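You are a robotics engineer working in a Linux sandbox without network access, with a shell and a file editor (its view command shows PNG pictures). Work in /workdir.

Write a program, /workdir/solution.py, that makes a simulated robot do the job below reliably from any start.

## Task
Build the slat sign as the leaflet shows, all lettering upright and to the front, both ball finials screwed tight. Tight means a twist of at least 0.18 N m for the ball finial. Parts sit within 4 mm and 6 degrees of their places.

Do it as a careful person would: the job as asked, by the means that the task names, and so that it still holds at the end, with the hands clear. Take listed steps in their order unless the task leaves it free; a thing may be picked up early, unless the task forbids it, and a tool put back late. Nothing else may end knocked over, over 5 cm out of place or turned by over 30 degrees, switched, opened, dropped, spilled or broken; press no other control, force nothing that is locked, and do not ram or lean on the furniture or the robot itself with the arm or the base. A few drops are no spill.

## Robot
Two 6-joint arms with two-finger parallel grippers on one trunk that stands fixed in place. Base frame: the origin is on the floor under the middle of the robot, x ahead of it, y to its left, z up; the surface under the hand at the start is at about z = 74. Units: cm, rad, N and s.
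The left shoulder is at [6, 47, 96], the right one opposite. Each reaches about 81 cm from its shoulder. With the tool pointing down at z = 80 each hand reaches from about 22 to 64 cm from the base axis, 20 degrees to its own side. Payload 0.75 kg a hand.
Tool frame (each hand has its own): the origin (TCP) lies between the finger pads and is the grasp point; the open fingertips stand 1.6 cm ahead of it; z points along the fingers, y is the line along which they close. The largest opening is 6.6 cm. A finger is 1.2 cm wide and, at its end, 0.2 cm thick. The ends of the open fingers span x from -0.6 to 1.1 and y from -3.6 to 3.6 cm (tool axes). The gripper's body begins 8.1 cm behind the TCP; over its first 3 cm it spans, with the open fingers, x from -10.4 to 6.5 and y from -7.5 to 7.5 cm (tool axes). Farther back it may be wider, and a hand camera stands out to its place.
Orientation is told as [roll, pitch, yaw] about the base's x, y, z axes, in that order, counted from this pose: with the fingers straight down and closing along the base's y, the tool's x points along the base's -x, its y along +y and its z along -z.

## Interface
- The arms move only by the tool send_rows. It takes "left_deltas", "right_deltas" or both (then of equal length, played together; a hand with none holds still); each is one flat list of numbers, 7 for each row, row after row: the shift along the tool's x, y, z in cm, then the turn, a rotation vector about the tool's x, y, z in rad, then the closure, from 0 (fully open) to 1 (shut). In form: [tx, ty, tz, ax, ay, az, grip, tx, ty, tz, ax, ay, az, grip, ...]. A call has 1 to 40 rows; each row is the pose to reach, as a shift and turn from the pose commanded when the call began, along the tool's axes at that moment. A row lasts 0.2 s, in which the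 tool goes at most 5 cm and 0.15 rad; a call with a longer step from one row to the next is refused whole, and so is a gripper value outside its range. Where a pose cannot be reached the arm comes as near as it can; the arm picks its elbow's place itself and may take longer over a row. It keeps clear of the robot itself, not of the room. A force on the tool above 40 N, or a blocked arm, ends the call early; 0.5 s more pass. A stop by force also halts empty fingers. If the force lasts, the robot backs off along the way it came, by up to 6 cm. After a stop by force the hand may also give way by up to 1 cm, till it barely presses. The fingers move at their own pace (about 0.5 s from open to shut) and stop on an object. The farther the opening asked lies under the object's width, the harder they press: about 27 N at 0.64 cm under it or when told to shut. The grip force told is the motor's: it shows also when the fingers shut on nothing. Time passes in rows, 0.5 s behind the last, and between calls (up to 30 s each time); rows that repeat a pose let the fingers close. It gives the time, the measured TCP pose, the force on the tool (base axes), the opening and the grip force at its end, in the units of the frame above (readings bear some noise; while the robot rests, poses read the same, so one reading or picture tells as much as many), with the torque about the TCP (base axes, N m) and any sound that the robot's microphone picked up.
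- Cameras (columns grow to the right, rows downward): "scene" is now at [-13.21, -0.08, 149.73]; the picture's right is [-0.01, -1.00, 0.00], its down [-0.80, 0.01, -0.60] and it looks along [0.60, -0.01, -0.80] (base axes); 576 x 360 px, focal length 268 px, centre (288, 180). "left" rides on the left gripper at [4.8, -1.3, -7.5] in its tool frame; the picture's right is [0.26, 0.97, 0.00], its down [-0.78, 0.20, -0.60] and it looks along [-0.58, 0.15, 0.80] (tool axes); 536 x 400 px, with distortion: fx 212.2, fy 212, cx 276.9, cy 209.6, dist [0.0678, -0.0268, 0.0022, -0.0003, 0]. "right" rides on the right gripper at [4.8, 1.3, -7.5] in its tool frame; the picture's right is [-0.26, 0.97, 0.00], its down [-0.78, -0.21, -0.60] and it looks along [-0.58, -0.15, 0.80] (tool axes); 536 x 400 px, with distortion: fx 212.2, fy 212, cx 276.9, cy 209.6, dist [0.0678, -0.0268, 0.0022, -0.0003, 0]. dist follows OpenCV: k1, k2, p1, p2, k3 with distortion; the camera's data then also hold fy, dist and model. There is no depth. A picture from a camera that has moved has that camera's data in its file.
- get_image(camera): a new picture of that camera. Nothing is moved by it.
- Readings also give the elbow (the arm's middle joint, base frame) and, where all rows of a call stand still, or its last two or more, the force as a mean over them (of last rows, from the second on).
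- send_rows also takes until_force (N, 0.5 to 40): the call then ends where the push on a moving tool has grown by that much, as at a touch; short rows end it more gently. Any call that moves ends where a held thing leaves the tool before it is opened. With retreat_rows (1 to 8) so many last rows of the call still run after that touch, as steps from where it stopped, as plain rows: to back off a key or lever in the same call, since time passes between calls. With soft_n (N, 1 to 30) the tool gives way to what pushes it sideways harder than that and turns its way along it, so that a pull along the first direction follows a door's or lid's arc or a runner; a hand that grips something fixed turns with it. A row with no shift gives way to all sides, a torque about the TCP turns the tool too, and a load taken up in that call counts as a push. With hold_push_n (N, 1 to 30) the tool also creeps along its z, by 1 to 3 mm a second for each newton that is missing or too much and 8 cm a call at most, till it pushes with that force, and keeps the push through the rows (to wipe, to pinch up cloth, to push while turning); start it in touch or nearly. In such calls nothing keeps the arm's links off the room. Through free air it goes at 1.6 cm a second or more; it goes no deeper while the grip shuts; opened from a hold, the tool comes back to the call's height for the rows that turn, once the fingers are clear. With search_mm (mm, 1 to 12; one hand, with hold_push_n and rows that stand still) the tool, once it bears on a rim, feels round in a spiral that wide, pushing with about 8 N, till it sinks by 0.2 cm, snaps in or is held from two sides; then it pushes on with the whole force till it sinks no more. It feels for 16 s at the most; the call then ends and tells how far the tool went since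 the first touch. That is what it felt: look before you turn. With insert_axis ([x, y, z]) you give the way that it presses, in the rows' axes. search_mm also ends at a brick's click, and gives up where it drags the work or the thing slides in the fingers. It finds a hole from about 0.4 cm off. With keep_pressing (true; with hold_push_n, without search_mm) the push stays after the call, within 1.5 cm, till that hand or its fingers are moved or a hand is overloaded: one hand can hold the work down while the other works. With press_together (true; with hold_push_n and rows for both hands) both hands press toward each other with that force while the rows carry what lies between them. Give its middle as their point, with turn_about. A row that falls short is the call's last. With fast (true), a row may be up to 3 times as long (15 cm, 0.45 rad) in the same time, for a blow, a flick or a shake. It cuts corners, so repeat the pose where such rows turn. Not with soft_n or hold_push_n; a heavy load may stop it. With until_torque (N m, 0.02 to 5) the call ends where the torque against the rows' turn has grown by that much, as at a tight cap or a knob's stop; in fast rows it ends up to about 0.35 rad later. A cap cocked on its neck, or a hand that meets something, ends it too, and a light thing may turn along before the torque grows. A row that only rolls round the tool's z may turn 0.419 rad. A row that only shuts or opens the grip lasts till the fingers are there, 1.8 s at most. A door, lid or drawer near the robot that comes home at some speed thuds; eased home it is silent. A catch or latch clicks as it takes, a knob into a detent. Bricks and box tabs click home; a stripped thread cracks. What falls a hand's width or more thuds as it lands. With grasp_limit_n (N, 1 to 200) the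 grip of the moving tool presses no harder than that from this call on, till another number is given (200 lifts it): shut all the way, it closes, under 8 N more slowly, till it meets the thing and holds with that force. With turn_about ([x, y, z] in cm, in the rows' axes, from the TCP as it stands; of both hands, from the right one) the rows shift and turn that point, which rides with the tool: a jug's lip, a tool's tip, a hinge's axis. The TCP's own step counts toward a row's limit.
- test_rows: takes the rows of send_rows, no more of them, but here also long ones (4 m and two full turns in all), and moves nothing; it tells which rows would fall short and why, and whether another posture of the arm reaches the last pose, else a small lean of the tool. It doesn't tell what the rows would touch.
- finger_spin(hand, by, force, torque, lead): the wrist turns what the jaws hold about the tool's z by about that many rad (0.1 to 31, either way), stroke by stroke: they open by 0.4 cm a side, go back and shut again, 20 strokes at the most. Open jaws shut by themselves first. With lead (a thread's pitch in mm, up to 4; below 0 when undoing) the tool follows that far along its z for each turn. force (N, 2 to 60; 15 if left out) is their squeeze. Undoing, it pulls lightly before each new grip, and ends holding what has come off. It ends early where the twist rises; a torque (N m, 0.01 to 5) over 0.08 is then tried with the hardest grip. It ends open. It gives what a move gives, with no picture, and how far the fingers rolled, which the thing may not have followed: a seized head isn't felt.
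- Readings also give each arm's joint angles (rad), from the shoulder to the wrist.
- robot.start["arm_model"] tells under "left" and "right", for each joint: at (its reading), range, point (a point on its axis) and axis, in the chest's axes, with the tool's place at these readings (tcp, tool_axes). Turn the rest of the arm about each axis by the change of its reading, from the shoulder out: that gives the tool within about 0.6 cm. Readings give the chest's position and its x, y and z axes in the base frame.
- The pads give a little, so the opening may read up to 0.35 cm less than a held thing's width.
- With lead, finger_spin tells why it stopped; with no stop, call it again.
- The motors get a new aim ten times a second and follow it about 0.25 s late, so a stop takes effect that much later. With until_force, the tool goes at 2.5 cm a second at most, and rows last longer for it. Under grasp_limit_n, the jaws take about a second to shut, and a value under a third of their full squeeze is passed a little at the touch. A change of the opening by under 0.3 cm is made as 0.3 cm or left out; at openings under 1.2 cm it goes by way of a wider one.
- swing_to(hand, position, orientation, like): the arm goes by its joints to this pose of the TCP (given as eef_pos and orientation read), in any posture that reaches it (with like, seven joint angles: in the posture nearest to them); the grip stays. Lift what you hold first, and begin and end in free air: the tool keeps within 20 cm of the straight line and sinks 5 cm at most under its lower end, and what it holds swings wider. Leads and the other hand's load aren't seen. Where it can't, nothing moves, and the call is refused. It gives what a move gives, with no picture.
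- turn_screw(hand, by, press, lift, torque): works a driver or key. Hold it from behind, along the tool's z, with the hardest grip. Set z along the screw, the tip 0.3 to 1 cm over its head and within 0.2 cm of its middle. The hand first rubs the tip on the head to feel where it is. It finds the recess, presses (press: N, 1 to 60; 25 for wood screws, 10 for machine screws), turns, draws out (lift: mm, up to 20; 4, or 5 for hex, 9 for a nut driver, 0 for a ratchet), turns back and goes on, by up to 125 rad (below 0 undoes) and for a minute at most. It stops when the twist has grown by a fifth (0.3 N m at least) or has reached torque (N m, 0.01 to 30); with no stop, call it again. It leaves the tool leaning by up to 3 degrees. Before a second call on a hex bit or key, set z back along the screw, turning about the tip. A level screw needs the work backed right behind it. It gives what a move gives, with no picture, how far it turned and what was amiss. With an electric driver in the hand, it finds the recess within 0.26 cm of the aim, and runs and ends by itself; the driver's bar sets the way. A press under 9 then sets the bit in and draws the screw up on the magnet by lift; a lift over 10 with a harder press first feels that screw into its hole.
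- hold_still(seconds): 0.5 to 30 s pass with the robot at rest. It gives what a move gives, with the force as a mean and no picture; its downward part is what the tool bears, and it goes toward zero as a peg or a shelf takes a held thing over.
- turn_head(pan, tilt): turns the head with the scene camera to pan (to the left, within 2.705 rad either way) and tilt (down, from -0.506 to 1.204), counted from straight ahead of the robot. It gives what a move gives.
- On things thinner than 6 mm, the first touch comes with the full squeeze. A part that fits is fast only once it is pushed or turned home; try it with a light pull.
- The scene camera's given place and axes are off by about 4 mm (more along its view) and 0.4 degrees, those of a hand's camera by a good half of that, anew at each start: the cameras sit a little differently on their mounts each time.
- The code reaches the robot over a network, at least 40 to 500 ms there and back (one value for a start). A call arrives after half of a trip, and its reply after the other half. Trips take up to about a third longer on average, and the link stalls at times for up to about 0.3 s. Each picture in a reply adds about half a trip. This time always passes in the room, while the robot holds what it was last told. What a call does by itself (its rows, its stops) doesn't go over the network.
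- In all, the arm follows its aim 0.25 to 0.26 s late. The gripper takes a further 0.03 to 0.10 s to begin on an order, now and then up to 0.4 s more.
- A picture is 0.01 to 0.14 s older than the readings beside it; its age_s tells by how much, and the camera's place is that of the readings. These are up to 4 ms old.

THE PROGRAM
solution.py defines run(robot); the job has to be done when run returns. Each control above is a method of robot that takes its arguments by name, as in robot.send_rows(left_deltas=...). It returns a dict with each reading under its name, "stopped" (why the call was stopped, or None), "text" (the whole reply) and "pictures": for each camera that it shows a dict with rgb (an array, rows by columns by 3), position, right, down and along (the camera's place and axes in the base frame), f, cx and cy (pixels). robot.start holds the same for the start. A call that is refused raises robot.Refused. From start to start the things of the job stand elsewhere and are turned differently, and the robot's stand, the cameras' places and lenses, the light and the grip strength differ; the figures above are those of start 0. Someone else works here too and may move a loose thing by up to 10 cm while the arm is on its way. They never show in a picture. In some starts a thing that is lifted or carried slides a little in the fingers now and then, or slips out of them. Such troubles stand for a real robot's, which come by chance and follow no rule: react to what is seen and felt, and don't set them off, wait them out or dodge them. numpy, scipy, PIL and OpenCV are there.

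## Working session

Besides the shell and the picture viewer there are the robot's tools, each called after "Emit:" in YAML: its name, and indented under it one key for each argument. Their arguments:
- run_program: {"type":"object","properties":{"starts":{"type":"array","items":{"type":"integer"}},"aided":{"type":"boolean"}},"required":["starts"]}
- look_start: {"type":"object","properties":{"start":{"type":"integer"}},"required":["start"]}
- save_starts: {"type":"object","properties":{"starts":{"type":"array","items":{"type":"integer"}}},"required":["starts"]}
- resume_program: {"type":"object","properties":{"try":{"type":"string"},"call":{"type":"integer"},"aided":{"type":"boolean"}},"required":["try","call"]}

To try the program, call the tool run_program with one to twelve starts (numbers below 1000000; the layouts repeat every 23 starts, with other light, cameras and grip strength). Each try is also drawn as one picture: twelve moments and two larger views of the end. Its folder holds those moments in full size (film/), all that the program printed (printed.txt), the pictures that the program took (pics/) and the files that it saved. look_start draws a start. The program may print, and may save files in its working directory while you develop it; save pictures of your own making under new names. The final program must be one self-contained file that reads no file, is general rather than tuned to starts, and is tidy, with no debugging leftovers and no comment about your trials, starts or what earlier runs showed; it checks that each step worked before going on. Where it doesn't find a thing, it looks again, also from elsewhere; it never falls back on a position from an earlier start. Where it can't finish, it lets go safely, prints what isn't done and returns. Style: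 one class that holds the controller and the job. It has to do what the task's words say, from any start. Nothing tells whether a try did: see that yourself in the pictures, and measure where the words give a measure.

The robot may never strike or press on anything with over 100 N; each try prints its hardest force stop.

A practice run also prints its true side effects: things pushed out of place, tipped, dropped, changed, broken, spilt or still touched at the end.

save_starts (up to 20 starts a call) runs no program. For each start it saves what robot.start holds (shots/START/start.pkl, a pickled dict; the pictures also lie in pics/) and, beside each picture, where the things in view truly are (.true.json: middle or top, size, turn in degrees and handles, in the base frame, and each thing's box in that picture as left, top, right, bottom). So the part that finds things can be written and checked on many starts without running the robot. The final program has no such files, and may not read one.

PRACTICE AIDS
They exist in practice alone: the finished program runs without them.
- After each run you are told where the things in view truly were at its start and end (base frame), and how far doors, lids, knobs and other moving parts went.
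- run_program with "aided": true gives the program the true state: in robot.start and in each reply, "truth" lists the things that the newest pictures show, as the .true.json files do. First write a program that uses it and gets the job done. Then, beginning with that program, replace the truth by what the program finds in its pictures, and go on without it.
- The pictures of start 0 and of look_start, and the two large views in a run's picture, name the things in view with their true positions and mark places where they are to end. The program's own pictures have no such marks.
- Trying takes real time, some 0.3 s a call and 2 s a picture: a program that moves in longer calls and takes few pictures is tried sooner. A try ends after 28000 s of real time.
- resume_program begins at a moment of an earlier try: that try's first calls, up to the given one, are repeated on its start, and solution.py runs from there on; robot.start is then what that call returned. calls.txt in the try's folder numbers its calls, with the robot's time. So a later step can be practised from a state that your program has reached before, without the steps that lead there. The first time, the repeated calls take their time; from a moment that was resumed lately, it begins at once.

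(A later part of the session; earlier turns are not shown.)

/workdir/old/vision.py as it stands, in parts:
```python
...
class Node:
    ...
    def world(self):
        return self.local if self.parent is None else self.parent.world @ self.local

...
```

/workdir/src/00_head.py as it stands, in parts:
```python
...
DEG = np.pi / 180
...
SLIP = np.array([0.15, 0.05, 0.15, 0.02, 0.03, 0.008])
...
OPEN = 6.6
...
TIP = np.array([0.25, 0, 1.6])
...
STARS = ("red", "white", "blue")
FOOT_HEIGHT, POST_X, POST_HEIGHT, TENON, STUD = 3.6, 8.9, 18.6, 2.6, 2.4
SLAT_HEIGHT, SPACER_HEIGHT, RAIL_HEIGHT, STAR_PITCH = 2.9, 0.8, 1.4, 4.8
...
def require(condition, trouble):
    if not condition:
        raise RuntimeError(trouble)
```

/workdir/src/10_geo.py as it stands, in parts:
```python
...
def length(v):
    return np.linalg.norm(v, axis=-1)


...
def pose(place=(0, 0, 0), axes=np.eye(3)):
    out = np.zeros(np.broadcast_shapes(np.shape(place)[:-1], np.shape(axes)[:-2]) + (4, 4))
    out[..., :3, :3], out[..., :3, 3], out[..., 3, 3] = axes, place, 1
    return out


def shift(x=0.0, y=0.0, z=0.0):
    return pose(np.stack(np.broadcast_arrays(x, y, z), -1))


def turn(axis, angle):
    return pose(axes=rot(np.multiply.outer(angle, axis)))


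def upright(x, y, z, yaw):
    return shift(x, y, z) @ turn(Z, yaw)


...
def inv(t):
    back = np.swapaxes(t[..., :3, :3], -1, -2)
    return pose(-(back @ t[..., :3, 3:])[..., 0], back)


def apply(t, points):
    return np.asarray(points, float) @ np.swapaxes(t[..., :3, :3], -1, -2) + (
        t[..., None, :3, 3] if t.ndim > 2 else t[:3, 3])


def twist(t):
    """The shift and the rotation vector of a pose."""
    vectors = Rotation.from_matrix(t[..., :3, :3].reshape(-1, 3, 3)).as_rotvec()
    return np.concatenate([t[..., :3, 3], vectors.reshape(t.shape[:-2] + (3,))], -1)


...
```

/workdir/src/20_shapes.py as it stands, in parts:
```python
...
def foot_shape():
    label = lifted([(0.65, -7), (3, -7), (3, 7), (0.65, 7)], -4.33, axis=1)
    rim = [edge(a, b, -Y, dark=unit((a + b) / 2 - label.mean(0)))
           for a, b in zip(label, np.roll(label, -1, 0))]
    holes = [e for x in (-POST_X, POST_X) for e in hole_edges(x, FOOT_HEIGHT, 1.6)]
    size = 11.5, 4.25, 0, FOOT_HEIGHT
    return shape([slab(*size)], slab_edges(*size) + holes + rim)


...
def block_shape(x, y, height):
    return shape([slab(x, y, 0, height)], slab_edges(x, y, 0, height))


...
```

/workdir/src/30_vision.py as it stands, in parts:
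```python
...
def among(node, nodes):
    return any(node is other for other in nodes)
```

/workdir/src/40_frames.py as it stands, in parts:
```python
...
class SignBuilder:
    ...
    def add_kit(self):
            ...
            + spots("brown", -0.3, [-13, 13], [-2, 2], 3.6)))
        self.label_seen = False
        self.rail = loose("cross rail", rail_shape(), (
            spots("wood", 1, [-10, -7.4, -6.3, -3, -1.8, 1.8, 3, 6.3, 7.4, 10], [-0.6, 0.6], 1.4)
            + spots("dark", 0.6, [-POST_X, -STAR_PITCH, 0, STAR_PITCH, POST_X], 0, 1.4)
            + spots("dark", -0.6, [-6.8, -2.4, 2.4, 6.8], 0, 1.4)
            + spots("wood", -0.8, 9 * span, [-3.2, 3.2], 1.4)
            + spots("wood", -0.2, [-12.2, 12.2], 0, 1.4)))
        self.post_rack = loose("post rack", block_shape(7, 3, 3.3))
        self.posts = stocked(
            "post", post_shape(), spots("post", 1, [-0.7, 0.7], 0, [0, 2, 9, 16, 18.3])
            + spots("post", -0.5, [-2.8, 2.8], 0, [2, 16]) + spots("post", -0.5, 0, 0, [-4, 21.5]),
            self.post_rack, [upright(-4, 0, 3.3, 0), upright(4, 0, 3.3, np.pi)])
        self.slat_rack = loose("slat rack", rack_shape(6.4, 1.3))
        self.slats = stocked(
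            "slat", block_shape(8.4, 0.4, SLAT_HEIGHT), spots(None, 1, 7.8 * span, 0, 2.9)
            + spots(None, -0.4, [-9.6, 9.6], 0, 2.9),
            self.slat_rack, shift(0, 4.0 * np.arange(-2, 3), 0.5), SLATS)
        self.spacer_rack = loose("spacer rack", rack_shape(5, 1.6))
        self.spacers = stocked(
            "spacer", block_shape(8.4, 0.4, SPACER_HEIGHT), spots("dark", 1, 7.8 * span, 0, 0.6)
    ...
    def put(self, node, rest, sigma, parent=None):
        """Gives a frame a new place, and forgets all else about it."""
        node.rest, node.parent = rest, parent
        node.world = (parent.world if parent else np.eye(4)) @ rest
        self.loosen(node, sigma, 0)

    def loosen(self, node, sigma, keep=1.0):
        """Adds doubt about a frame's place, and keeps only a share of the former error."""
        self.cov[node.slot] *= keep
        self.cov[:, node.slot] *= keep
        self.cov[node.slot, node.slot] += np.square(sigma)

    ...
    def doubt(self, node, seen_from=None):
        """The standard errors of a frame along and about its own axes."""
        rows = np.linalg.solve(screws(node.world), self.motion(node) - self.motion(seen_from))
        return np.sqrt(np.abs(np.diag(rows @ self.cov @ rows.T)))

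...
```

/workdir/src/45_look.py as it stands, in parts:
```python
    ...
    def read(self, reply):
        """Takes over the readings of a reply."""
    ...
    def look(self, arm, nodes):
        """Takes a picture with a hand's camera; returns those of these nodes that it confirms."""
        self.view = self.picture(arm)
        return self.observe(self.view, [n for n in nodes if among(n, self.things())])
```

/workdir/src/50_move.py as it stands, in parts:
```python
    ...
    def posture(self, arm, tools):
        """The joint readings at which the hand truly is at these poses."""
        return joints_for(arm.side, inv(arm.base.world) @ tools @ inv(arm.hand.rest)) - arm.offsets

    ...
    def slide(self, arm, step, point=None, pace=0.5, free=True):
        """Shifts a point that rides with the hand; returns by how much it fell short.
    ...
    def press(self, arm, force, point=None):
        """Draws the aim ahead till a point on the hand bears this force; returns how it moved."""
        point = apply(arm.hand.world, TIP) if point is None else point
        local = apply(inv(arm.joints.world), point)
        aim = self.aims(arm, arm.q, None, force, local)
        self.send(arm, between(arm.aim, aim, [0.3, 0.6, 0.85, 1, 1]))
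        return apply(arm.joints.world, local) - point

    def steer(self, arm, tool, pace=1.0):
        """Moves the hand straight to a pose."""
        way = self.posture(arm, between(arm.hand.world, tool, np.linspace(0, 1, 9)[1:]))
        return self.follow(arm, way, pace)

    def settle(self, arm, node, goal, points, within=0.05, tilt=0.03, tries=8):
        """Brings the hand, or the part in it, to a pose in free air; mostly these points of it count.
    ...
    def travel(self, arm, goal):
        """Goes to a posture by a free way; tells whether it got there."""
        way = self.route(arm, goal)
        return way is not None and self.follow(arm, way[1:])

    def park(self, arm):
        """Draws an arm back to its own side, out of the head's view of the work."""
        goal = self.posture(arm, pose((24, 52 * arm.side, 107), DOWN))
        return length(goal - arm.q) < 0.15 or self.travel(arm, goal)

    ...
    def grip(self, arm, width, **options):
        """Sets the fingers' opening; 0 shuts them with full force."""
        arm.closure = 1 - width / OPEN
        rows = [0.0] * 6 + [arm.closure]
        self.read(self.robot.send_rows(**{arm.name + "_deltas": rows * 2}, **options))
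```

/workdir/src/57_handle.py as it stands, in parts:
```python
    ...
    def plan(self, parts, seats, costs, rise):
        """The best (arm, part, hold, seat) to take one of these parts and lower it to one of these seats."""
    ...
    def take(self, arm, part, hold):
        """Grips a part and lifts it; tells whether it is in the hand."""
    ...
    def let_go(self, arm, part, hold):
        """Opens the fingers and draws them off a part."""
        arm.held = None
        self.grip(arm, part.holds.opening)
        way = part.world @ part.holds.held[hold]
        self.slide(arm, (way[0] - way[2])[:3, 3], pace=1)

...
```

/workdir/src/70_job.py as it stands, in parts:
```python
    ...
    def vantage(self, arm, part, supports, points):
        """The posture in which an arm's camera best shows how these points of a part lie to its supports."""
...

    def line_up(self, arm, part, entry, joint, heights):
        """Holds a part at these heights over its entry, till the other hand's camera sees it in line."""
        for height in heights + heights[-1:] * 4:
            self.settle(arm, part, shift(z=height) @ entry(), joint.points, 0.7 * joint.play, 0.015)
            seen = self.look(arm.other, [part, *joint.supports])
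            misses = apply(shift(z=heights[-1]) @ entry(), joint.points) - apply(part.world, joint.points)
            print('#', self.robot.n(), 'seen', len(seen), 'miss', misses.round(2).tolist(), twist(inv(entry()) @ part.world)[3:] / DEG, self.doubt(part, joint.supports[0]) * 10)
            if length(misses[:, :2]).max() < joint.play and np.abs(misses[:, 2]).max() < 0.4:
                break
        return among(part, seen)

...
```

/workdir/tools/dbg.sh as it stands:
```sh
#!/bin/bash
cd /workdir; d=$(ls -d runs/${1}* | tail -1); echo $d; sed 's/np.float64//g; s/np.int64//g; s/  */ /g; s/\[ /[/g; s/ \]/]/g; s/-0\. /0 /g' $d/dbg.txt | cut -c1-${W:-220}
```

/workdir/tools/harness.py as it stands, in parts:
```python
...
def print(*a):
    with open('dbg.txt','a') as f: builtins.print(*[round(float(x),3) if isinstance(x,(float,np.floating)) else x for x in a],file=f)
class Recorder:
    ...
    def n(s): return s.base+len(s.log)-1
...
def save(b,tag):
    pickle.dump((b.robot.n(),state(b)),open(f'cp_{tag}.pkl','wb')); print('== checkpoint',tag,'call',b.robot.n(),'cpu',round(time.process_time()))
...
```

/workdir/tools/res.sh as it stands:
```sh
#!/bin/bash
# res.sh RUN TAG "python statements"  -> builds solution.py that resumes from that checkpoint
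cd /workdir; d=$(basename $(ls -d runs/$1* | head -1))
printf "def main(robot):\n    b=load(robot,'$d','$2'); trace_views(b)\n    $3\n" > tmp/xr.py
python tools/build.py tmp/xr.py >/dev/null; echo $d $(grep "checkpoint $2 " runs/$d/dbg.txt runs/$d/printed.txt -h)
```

View /workdir/tmp/a.png

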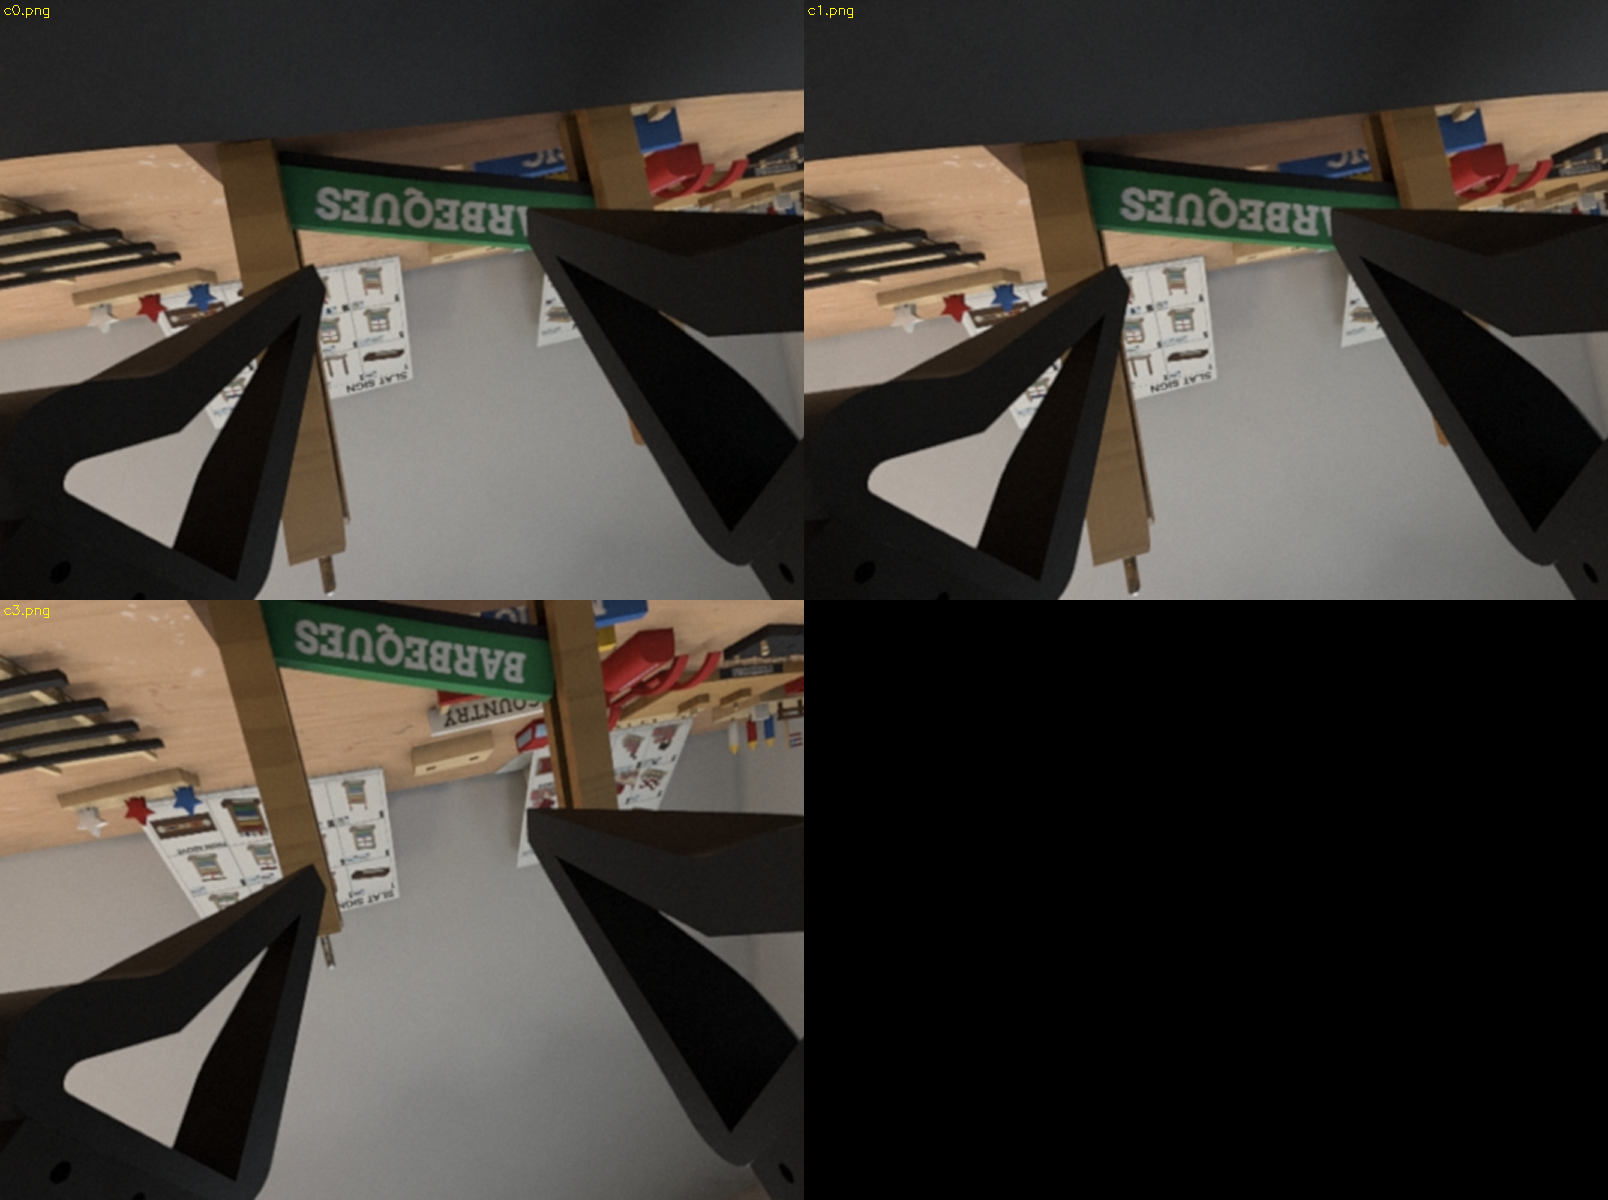

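```bash
cd /workdir
python - <<'EOF'
def sub(f,a,b,n=1):
    s=open(f).read(); assert a in s,(f,a); open(f,'w').write(s.replace(a,b,n))
sub('src/00_head.py','3.6, 8.9, 18.6, 2.6, 2.4','3.6, 8.9, 18.7, 2.5, 2.4')
sub('src/20_shapes.py','size = 11.5, 4.25, 0','size = 11.5, 4.28, 0')
sub('src/40_frames.py','block_shape(7, 3, 3.3)','block_shape(7, 3, 3.2)')
sub('src/40_frames.py','[upright(-4, 0, 3.3, 0), upright(4, 0, 3.3, np.pi)]','[upright(-4, 0, 3.2, 0), upright(4, 0, 3.2, np.pi)]')
s=open('src/70_job.py').read()
s=s[:s.index('    def line_up')]+'''    def misses(self, part, joint, frame):
        """How far the points of a part that count lie from their places at a frame, in its axes."""
        return apply(inv(frame) @ part.world, joint.points) - joint.points

    def watch(self, arm, part, joint):
        """Looks at a part and its supports; tells whether they show as expected."""
        for post in self.posts:
            if among(post, joint.supports):
                self.loosen(post, [0, 0, 0, 0.002, 0.002, 0])
        seen = self.look(arm, [part, *joint.supports])
        print('#', self.robot.n(), 'seen', len(seen), self.misses(part, joint, joint.seat() @ joint.way).round(2).tolist(), self.doubt(part, joint.supports[0])[:3] * 10)
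        return among(part, seen) and len(seen) > 1

    def enter(self, arm, part, joint):
        """Lines a part up over its entry while the other hand's camera watches, and starts it in."""
        def entry():
            return joint.seat() @ shift(z=joint.depth) @ joint.way

        def over():
            return entry() @ shift(z=joint.over) @ joint.tilt

        goal = self.posture(arm, shift(z=1.2) @ over() @ inv(part.world) @ arm.hand.world)
        require(self.travel(arm, goal), f"there is no way to the place of the {part.name}")
        self.loosen(arm.grasp, SLIP)
        self.loosen(self.foot, [0.15, 0.15, 0, 0, 0, 0.01])
        self.watch(arm, part, joint)
        self.grip(arm.other, OPEN)
        for attempt in range(6):
            if attempt % 2 == 0:
                self.travel(arm.other, self.vantage(arm.other, part, joint.supports, joint.points))
            self.watch(arm.other, part, joint)
            for _ in range(4):
                print('   settle', self.settle(arm, part, over(), joint.points, 0.7 * joint.play, 0.015))
                self.watch(arm.other, part, joint)
                if length(self.misses(part, joint, over())[:, :2]).max() < joint.play:
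                    break
            for point in joint.path:
                middle = apply(part.world, joint.points).mean(0)
                goal = apply(entry() @ pose(point) @ joint.tilt, joint.points).mean(0)
                print('   path', self.slide(arm, goal - middle, middle, 0.25, free=False), self.reply[arm.name + '_ft_force'])
            self.loosen(arm.grasp, SLIP)
            seen = self.watch(arm.other, part, joint)
            depths = -self.misses(part, joint, entry())[:, 2]
            print('in', depths)
            if seen and depths.min() > 0.45:
                return True
            self.slide(arm, (joint.over + 0.3 + max(depths.max(), 0) - joint.path[-1][2] * 0.3) * Z, free=False)
        return False

    def mount(self, parts, joint):
        """Takes one of these parts and sets it in its place."""
        for _ in range(4):
            drops = joint.ways[:, 2, 3]
            arm, part, hold, k = self.plan(parts, joint.seat() @ joint.ways, 3 * drops,
                                           joint.depth + joint.over + 1.5 - drops)
            print('plan', part.name, arm.name, hold, twist(part.holds.held[hold, 2] @ pose(TIP)), joint.ways[k, 2, 3], self.cost)
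            if self.take(arm, part, hold):
                break
        joint.way = pose(axes=joint.ways[k, :3, :3])
        require(self.enter(arm, part, joint), 'no entry')
        self.finish(arm, part, hold, joint, drops[k])
        self.built.append(part)
        save(self, f'{len(self.built)}')

    def finish(self, arm, part, hold, joint, drop):
        goal = joint.seat() @ joint.way @ shift(z=drop)
        if joint.over > STUD:
            self.park(arm.other)
            self.steer(arm, shift(z=0.4) @ goal @ inv(part.world) @ arm.hand.world)
        middle = apply(part.world, joint.points).mean(0)
        step = apply(goal, joint.points).mean(0) - middle
        print('down', self.slide(arm, step * Z, middle, 0.3, free=False), self.reply[arm.name + '_ft_force'], self.misses(part, joint, goal).round(2).tolist())
        if joint.push:
            print('push', self.press(arm, -joint.push * Z, middle), self.reply[arm.name + '_ft_force'], self.press(arm, -2 * Z, middle))
        if among(part, self.finials):
            self.screw(arm, part)
        self.put(part, inv(joint.parent.world) @ joint.seat() @ joint.way, joint.sigma, joint.parent)
        self.let_go(arm, part, hold)
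        self.travel(arm, self.vantage(arm, part, joint.supports, joint.points))
        self.watch(arm, part, joint)
        print('after', twist(inv(joint.seat() @ joint.way) @ part.world) * np.repeat([1, 1 / DEG], 3))

    def screw(self, arm, part):
        pass

    def gate(self, height):
        """The frame midway between the two posts, at this height over the foot."""
        left, right = sorted((apply(post.world, height * Z) for post in self.posts),
                             key=lambda point: point @ self.foot.world[:3, 0])
        return upright(*(left + right) / 2, np.arctan2(*(right - left)[1::-1]))

    def steps(self):
        """The leaflet's steps, each as the parts that will do and the joint that takes one of them."""
        def joint(parent, seat, depth, points, play, sigma, **extra):
            return SimpleNamespace(**{
                "parent": parent, "seat": seat, "depth": depth, "points": np.array(points, float),
                "play": play, "sigma": sigma, "supports": [parent], "ways": np.eye(4)[None], "push": 0,
                "over": 0.4, "tilt": np.eye(4), "path": [-Z], **extra})

        foot, rail, flips = self.foot, self.rail, turn(Z, [0, np.pi])
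        for x, yaw in ((POST_X, np.pi), (-POST_X, 0)):
            yield self.posts, joint(
                foot, lambda: foot.world @ upright(x, 0, FOOT_HEIGHT, yaw), TENON, [-TENON * Z], 0.06,
                [0.03, 0.03, 0.05, 0.01, 0.01, 0.02], push=12)
        level, drops = 0.0, shift(z=np.arange(0.2, 10, 0.7))
        for slat in self.slats:
            for parts, height, ways in ((self.spacers, SPACER_HEIGHT, np.concatenate(drops[:, None] @ flips)),
                                        ([slat], SLAT_HEIGHT, drops)):
                yield parts, joint(
                    foot, lambda: self.gate(POST_HEIGHT) @ shift(z=level - POST_HEIGHT), POST_HEIGHT - level,
                    [-8.4 * X, 8.4 * X], 0.12, [0.1, 0.1, 0.2, 0.015, 0.015, 0.004], supports=self.posts,
                    ways=ways, over=STUD + 0.4, tilt=shift(8.4) @ turn(Y, 4 * DEG) @ shift(-8.4),
                    path=[(0, 0, 0.8), (-0.33, 0, -0.4), (0.25, 0, -0.7), (0.2, 0, -2.1)])
                level += height
        yield [rail], joint(foot, lambda: self.gate(POST_HEIGHT), STUD, [-POST_X * X, POST_X * X], 0.08,
                            [0.1, 0.1, 0.1, 0.01, 0.005, 0.008], supports=self.posts, ways=flips, push=8)
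        for post in self.posts:
            yield self.finials, joint(
                post, lambda: post.world @ shift(z=POST_HEIGHT + RAIL_HEIGHT), STUD - RAIL_HEIGHT,
                [0 * Z], 0.06, [0.05, 0.05, 0.2, 0.01, 0.01, 0], supports=[post, rail],
                ways=turn(Z, np.arange(8) * np.pi / 4))
        for star, x in zip(self.stars, (-STAR_PITCH, 0, STAR_PITCH)):
            yield [star], joint(
                rail, lambda: self.front(rail) @ shift(x, 0, RAIL_HEIGHT), 1.1, [-1.1 * Z], 0.05,
                [0.03, 0.03, 0.1, 0.02, 0.02, 0.04], push=10)

    def front(self, part):
        """The frame of a part that is the same both ways round, turned to face as the foot does."""
        return part.world @ turn(Z, np.pi * (part.world[:3, 0] @ self.foot.world[:3, 0] < 0))

    def assemble(self, stop=99):
        for k, (parts, joint) in enumerate(self.steps()):
            if len(self.built) <= k < stop:
                self.mount([part for part in parts if not among(part, self.built)], joint)
'''
open('src/70_job.py','w').write(s)
EOF
tools/res.sh 023 2 "b.assemble(13)"
```

```text
023_start0 == checkpoint 2 call 225 cpu 5
```

Emit:
resume_program:
  try: "023_start0"
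  call: 225

```text
start 0: the program ran to its end; ended at 1069 s after 265 calls; force stops 0; side effects: slat yellow is still touched; picture: runs/025_start0/film.png
truly, at the start (base frame, cm): sign foot middle [63.0, -7.2, 75.8], turned -77.0 degrees; grooved post middle [66.1, 19.7, 86.5], turned -79.0 degrees; grooved post middle [67.6, 11.8, 86.5], turned 101.0 degrees; spacer strip middle [37.9, -31.7, 75.6], turned -87.0 degrees; green slat middle [46.9, 15.3, 75.9], turned -80.0 degrees; spacer strip middle [41.8, -31.5, 75.6], turned -87.0 degrees; blue slat middle [35.1, 13.3, 75.9], turned -80.0 degrees; spacer strip middle [45.7, -31.2, 75.6], turned -87.0 degrees; white slat middle [50.8, 16.0, 75.9], turned -80.0 degrees; spacer strip middle [49.6, -31.0, 75.6], turned -87.0 degrees; yellow slat middle [39.0, 14.0, 75.9], turned -80.0 degrees; spacer strip middle [53.5, -30.8, 75.6], turned -87.0 degrees; red slat middle [42.9, 14.7, 75.9], turned -80.0 degrees; cross rail middle [50.2, -6.5, 74.7], turned -99.0 degrees; red star middle [64.0, -33.4, 77.3], turned -77.0 degrees; white star middle [65.6, -40.2, 77.3], turned -77.0 degrees
truly, at the end (base frame, cm): sign foot middle [27.8, -1.1, 75.8], turned -85.0 degrees; grooved post middle [27.1, 7.8, 86.9], turned -85.0 degrees; grooved post middle [28.6, -10.0, 86.9], turned 95.0 degrees; spacer strip middle [37.9, -31.7, 75.6], turned -87.0 degrees; green slat middle [27.8, -1.1, 79.8], turned -85.0 degrees; spacer strip middle [27.8, -1.2, 89.0], turned -85.0 degrees; blue slat middle [27.8, -1.2, 83.5], turned -85.0 degrees; spacer strip middle [27.8, -1.2, 85.3], turned -85.0 degrees; white slat middle [27.8, -1.2, 87.2], turned -85.0 degrees; spacer strip middle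 [27.9, -1.1, 81.7], turned -85.0 degrees; yellow slat middle [38.8, 14.1, 80.2], turned -81.0 degrees; spacer strip middle [27.8, -1.1, 78.0], turned 95.0 degrees; red slat middle [42.7, 14.7, 75.9], turned -81.0 degrees; cross rail middle [26.6, -35.2, 74.7], turned 90.0 degrees; red star middle [64.0, -33.4, 77.3], turned -77.0 degrees; white star middle [65.6, -40.2, 77.3], turned -77.0 degrees

    ~~~~~~~^^^^^^^^^^^^^^^^^^^^^^^^^^^^^^^^^^^^^^^^^^^^^^^^^^^^^^^^^^^^^^^^^^^^^^^^^^^^
  File "solution.py", line 67, in require
    raise RuntimeError(trouble)
RuntimeError: a move is out of reach
```

```bash
cd /workdir && tools/dbg.sh | grep -v "held\|take\|settle" | head -90
```

```text
runs/025_start0
plan spacer right 193 [3.8 0. 0.15 0. 2.67 0.] 7.2 30.113
# 241 seen 2 [[0.19, -0.12, 23.64], [0.14, -0.24, 22.35]] [2.43 1.24 1.33]
vantage [1.2 1.64] [(1), (340.0), (55.0), (180.0), (14)]
# 245 seen 3 [[0.1, 0.12, 23.46], [0.06, 0.05, 22.27]] [0.53 0.96 0.59]
# 247 seen 3 [[0.04, -0.09, 22.83], [-0.0, -0.08, 21.68]] [0.45 0.88 0.56]
 path [-0.08 0.05 0.04] [-0.1, -0.5, 1.9]
 path [-0.01 0.06 0.05] [0.2, 2.5, 1.5]
 path [-0.03 -0.07 -0.08] [-2.3, -5.9, -1.5]
 path [0.06 -0.02 -0.03] [0.9, 2.1, 1.2]
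# 252 seen 3 [[0.23, 0.1, 17.86], [0.19, -0.07, 16.65]] [1.67 1.09 1.19]
in [0.84 2.05]
down [-0.03 0.09 0.18] [0.9, 2.1, 1.9] [[-0.26, -0.01, -0.14], [-0.26, -0.08, -0.22]]
vantage [1.16 1.38] [(0), (80.0), (40.0), (90.0), (18)]
# 260 seen 3 [[0.01, -0.05, 0.07], [0.01, -0.04, -0.07]] [1.02 0.79 1.76]
after [0.01 -0.04 0. 0.05 0.47 0.03]
== checkpoint 3 call 260 cpu 8
plan green slat left 193 [3.8 0. 1.7 0. 2.67 0.] 4.4 20.112
# 275 seen 2 [[0.08, -0.06, 23.05], [0.04, -0.15, 21.85]] [2.49 1.34 0.98]
vantage [1. 1.52] [(1), (20.0), (40.0), (180.0), (14)]
# 279 seen 3 [[0.37, -0.13, 22.44], [0.34, -0.28, 21.58]] [0.95 0.87 0.56]
# 286 seen 3 [[0.05, -0.05, 21.76], [0.01, 0.03, 20.65]] [0.89 0.81 0.52]
 path [0.08 0.01 0.19] [5.1, -6.9, 1.1]
 path [0.03 0.03 0.] [4.3, -8.4, 0.2]
 path [0.01 0.03 -0.02] [-3.3, 6.7, -1.2]
 path [0 -0.03 0.08] [0.5, -2.1, 1.4]
# 291 seen 3 [[0.24, -0.02, 16.67], [0.21, 0.01, 15.8]] [0.99 0.78 0.83]
in [1.23 2.1]
down [-0.01 -0.02 0.] [-0.1, -1.3, 2.1] [[-0.01, -0.08, 0.04], [-0.01, -0.07, -0.04]]
vantage [1.17 1.34] [(2), (260.0), (40.0), (270.0), (23)]
# 299 seen 3 [[-0.03, -0.0, 0.04], [-0.03, 0.01, -0.16]] [1.02 0.68 1.7]
after [-0.03 0. -0.06 0.17 0.67 0.03]
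== checkpoint 4 call 299 cpu 11
plan spacer right 50 [-3.8 0. 0.15 -3.05 0. 0.73] 3.0 16.851
# 314 seen 2 [[-0.14, 0.31, 20.09], [-0.17, 0.34, 18.97]] [2.35 0.93 1.34]
vantage [1.24 1.74] [(0), (220.0), (40.0), (180.0), (18)]
# 317 seen 3 [[-0.17, 0.11, 19.71], [-0.17, -0.01, 19.22]] [0.61 0.76 0.78]
# 323 seen 3 [[0.1, -0.01, 18.87], [0.06, -0.04, 17.79]] [0.58 0.8 0.83]
 path [-0.03 -0.11 -0.22] [0.1, 0.3, 2.0]
 path [-0.01 -0.01 0.07] [1.1, -0.1, 2.1]
 path [-0.01 -0.08 -0.01] [2.4, 6.5, -1.2]
 path [-0.01 -0.1 0.16] [0.6, 0.3, 1.9]
# 328 seen 3 [[0.15, 0.15, 14.07], [0.08, -0.13, 12.54]] [1.71 0.97 1.78]
in [0.93 2.46]
down [0.02 0.05 -0.02] [0.1, 0.3, 1.6] [[-0.02, -0.07, 0.07], [-0.02, -0.16, -0.02]]
vantage [1.25 1.38] [(1), (119.99999999999999), (40.0), (180.0), (14)]
# 336 seen 2 [[-0.01, -0.01, 0.02], [-0.01, -0.01, 0.02]] [1.03 0.74 1.8]
after [-0.01 -0.01 0.02 0.13 0 -0.02]
== checkpoint 5 call 336 cpu 16
plan blue slat left 193 [3.8 0. 1.7 0. 2.67 0.] 0.9 10.488
# 349 seen 2 [[-0.13, -0.06, 19.39], [-0.18, -0.06, 18.11]] [2.48 1.31 0.98]
vantage [1.04 1.64] [(1), (20.0), (55.0), (180.0), (14)]
# 353 seen 3 [[-0.01, 0.1, 18.86], [-0.04, -0.21, 17.96]] [1.02 0.81 0.5]
# 357 seen 3 [[0.05, -0.02, 18.16], [0.01, 0.0, 16.97]] [0.97 0.81 0.45]
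 path [-0.05 -0.07 0.2] [2.8, -5.2, 0.7]
 path [0.02 0.02 0.08] [2.5, -7.0, 1.3]
 path [0.01 -0.01 0.02] [-3.2, 7.7, -2.3]
 path [0.1 0.01 0.09] [1.9, -3.7, 1.4]
# 362 seen 3 [[0.2, -0.15, 13.12], [0.16, 0.0, 11.94]] [1.15 0.82 0.72]
in [1.08 2.26]
down [0.03 -0.04 0.08] [0.2, -0.8, 1.7] [[-0.02, -0.04, -0.05], [-0.02, -0.01, -0.12]]
vantage [1.15 1.34] [(1), (260.0), (55.0), (270.0), (14)]
# 370 seen 2 [[0.0, -0.05, -0.22], [0.0, -0.11, -0.19]] [1.04 0.78 0.96]
after [0. -0.08 -0.21 0.7 -0.11 -0.21]
== checkpoint 6 call 370 cpu 19
plan spacer right 75 [-3. 0. 0.15 -3.09 0. 0.55] 0.9 5.596
# 384 seen 2 [[-0.16, 0.25, 16.62], [-0.2, 0.27, 15.48]] [2.57 0.99 1.51]
vantage [1.24 1.79] [(0), (0.0), (85.0), (180.0), (14)]
# 388 seen 3 [[-0.39, -0.04, 16.4], [-0.42, 0.05, 15.44]] [0.56 0.81 0.44]
# 392 seen 3 [[0.03, -0.0, 15.13], [-0.0, 0.02, 14.02]] [0.49 0.87 0.4]
 path [-0.02 0.07 0.] [3.4, 5.8, 0.3]
 path [-0.04 -0.03 -0.03] [-0.1, 0.6, 3.1]
 path [0.03 0.08 0.15] [2.6, 7.8, 1.0]
 path [0 0.04 -0.06] [1.3, 2.6, 1.6]
# 397 seen 3 [[0.29, 0.17, 10.42], [0.23, -0.18, 9.14]] [1.67 1.12 0.73]
in [0.88 2.16]
down [0.04 -0.03 -0.14] [0.9, 1.3, 2.0] [[0.01, -0.08, 0.15], [0.01, -0.11, 0.12]]
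vantage [1.27 1.39] [(1), (119.99999999999999), (40.0), (180.0), (14)]
# 406 seen 3 [[0.0, -0.02, 0.03], [0.0, -0.02, 0.07]] [1.05 0.76 1.75]
after [0. -0.02 0.05 0.32 -0.16 -0.02]
== checkpoint 7 call 406 cpu 23
plan white slat left 138 [1.5 0. 1.7 0. 2.97 0.] 0.2 2.048
# 420 seen 1 [[0.02, -0.2, 15.9], [-0.04, -0.24, 14.42]] [2.89 2.09 1.47]
vantage [1.19 1.77] [(1), (20.0), (55.0), (180.0), (14)]
# 424 seen 3 [[0.23, -0.19, 15.74], [0.18, -0.22, 14.44]] [1.01 0.93 0.52]
# 433 seen 3 [[0.08, -0.06, 14.31], [0.04, 0.07, 13.24]] [0.97 0.85 0.47]
 path [0.03 -0.03 -0.12] [4.5, -11.6, 2.3]
 path [0.01 0.04 -0.12] [4.5, -10.1, 1.6]
 path [0.05 -0.04 -0.08] [-4.2, 9.6, -2.4]
 path [0.05 0.02 0.13] [3.6, -7.8, 1.4]
```

```bash
cd /workdir && tools/dbg.sh | tail -32 | grep -v "~~\|\^\^"
```

```text
after [0.03 -0.01 -0.03 0.01 -0.01 0.12]
== checkpoint 9 call 479 cpu 32
plan yellow slat left 123 [0. 0. 1.7 3.14 0 0.] 0.2 0.875
take yellow slat left short [-0.03 -0.05 0.02] width 0.68
 held 1 0.68 [0.25 0.02 1.67 -0.01 0 0.]
r)
 File "solution.py", line 1762, in main
 b.assemble(13)
 File "solution.py", line 1690, in assemble
 self.mount([part for part in parts if not among(part, self.built)], joint)
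 File "solution.py", line 1616, in mount
 require(self.enter(arm, part, joint), 'no entry')
 File "solution.py", line 1579, in enter
 require(self.travel(arm, goal), f"there is no way to the place of the {part.name}")
 File "solution.py", line 1231, in travel
 return way is not None and self.follow(arm, way[1:])
 File "solution.py", line 1157, in follow
 done = self.send(arm, self.aims(arm, path[1:], heading, force))
 File "solution.py", line 1119, in send
 require(leeway(joints_for(arm.side, aims)).min() > -0.07, "a move is out of reach")
 File "solution.py", line 67, in require
 raise RuntimeError(trouble)
RuntimeError: a move is out of reach

calls 490 cpu 32
```

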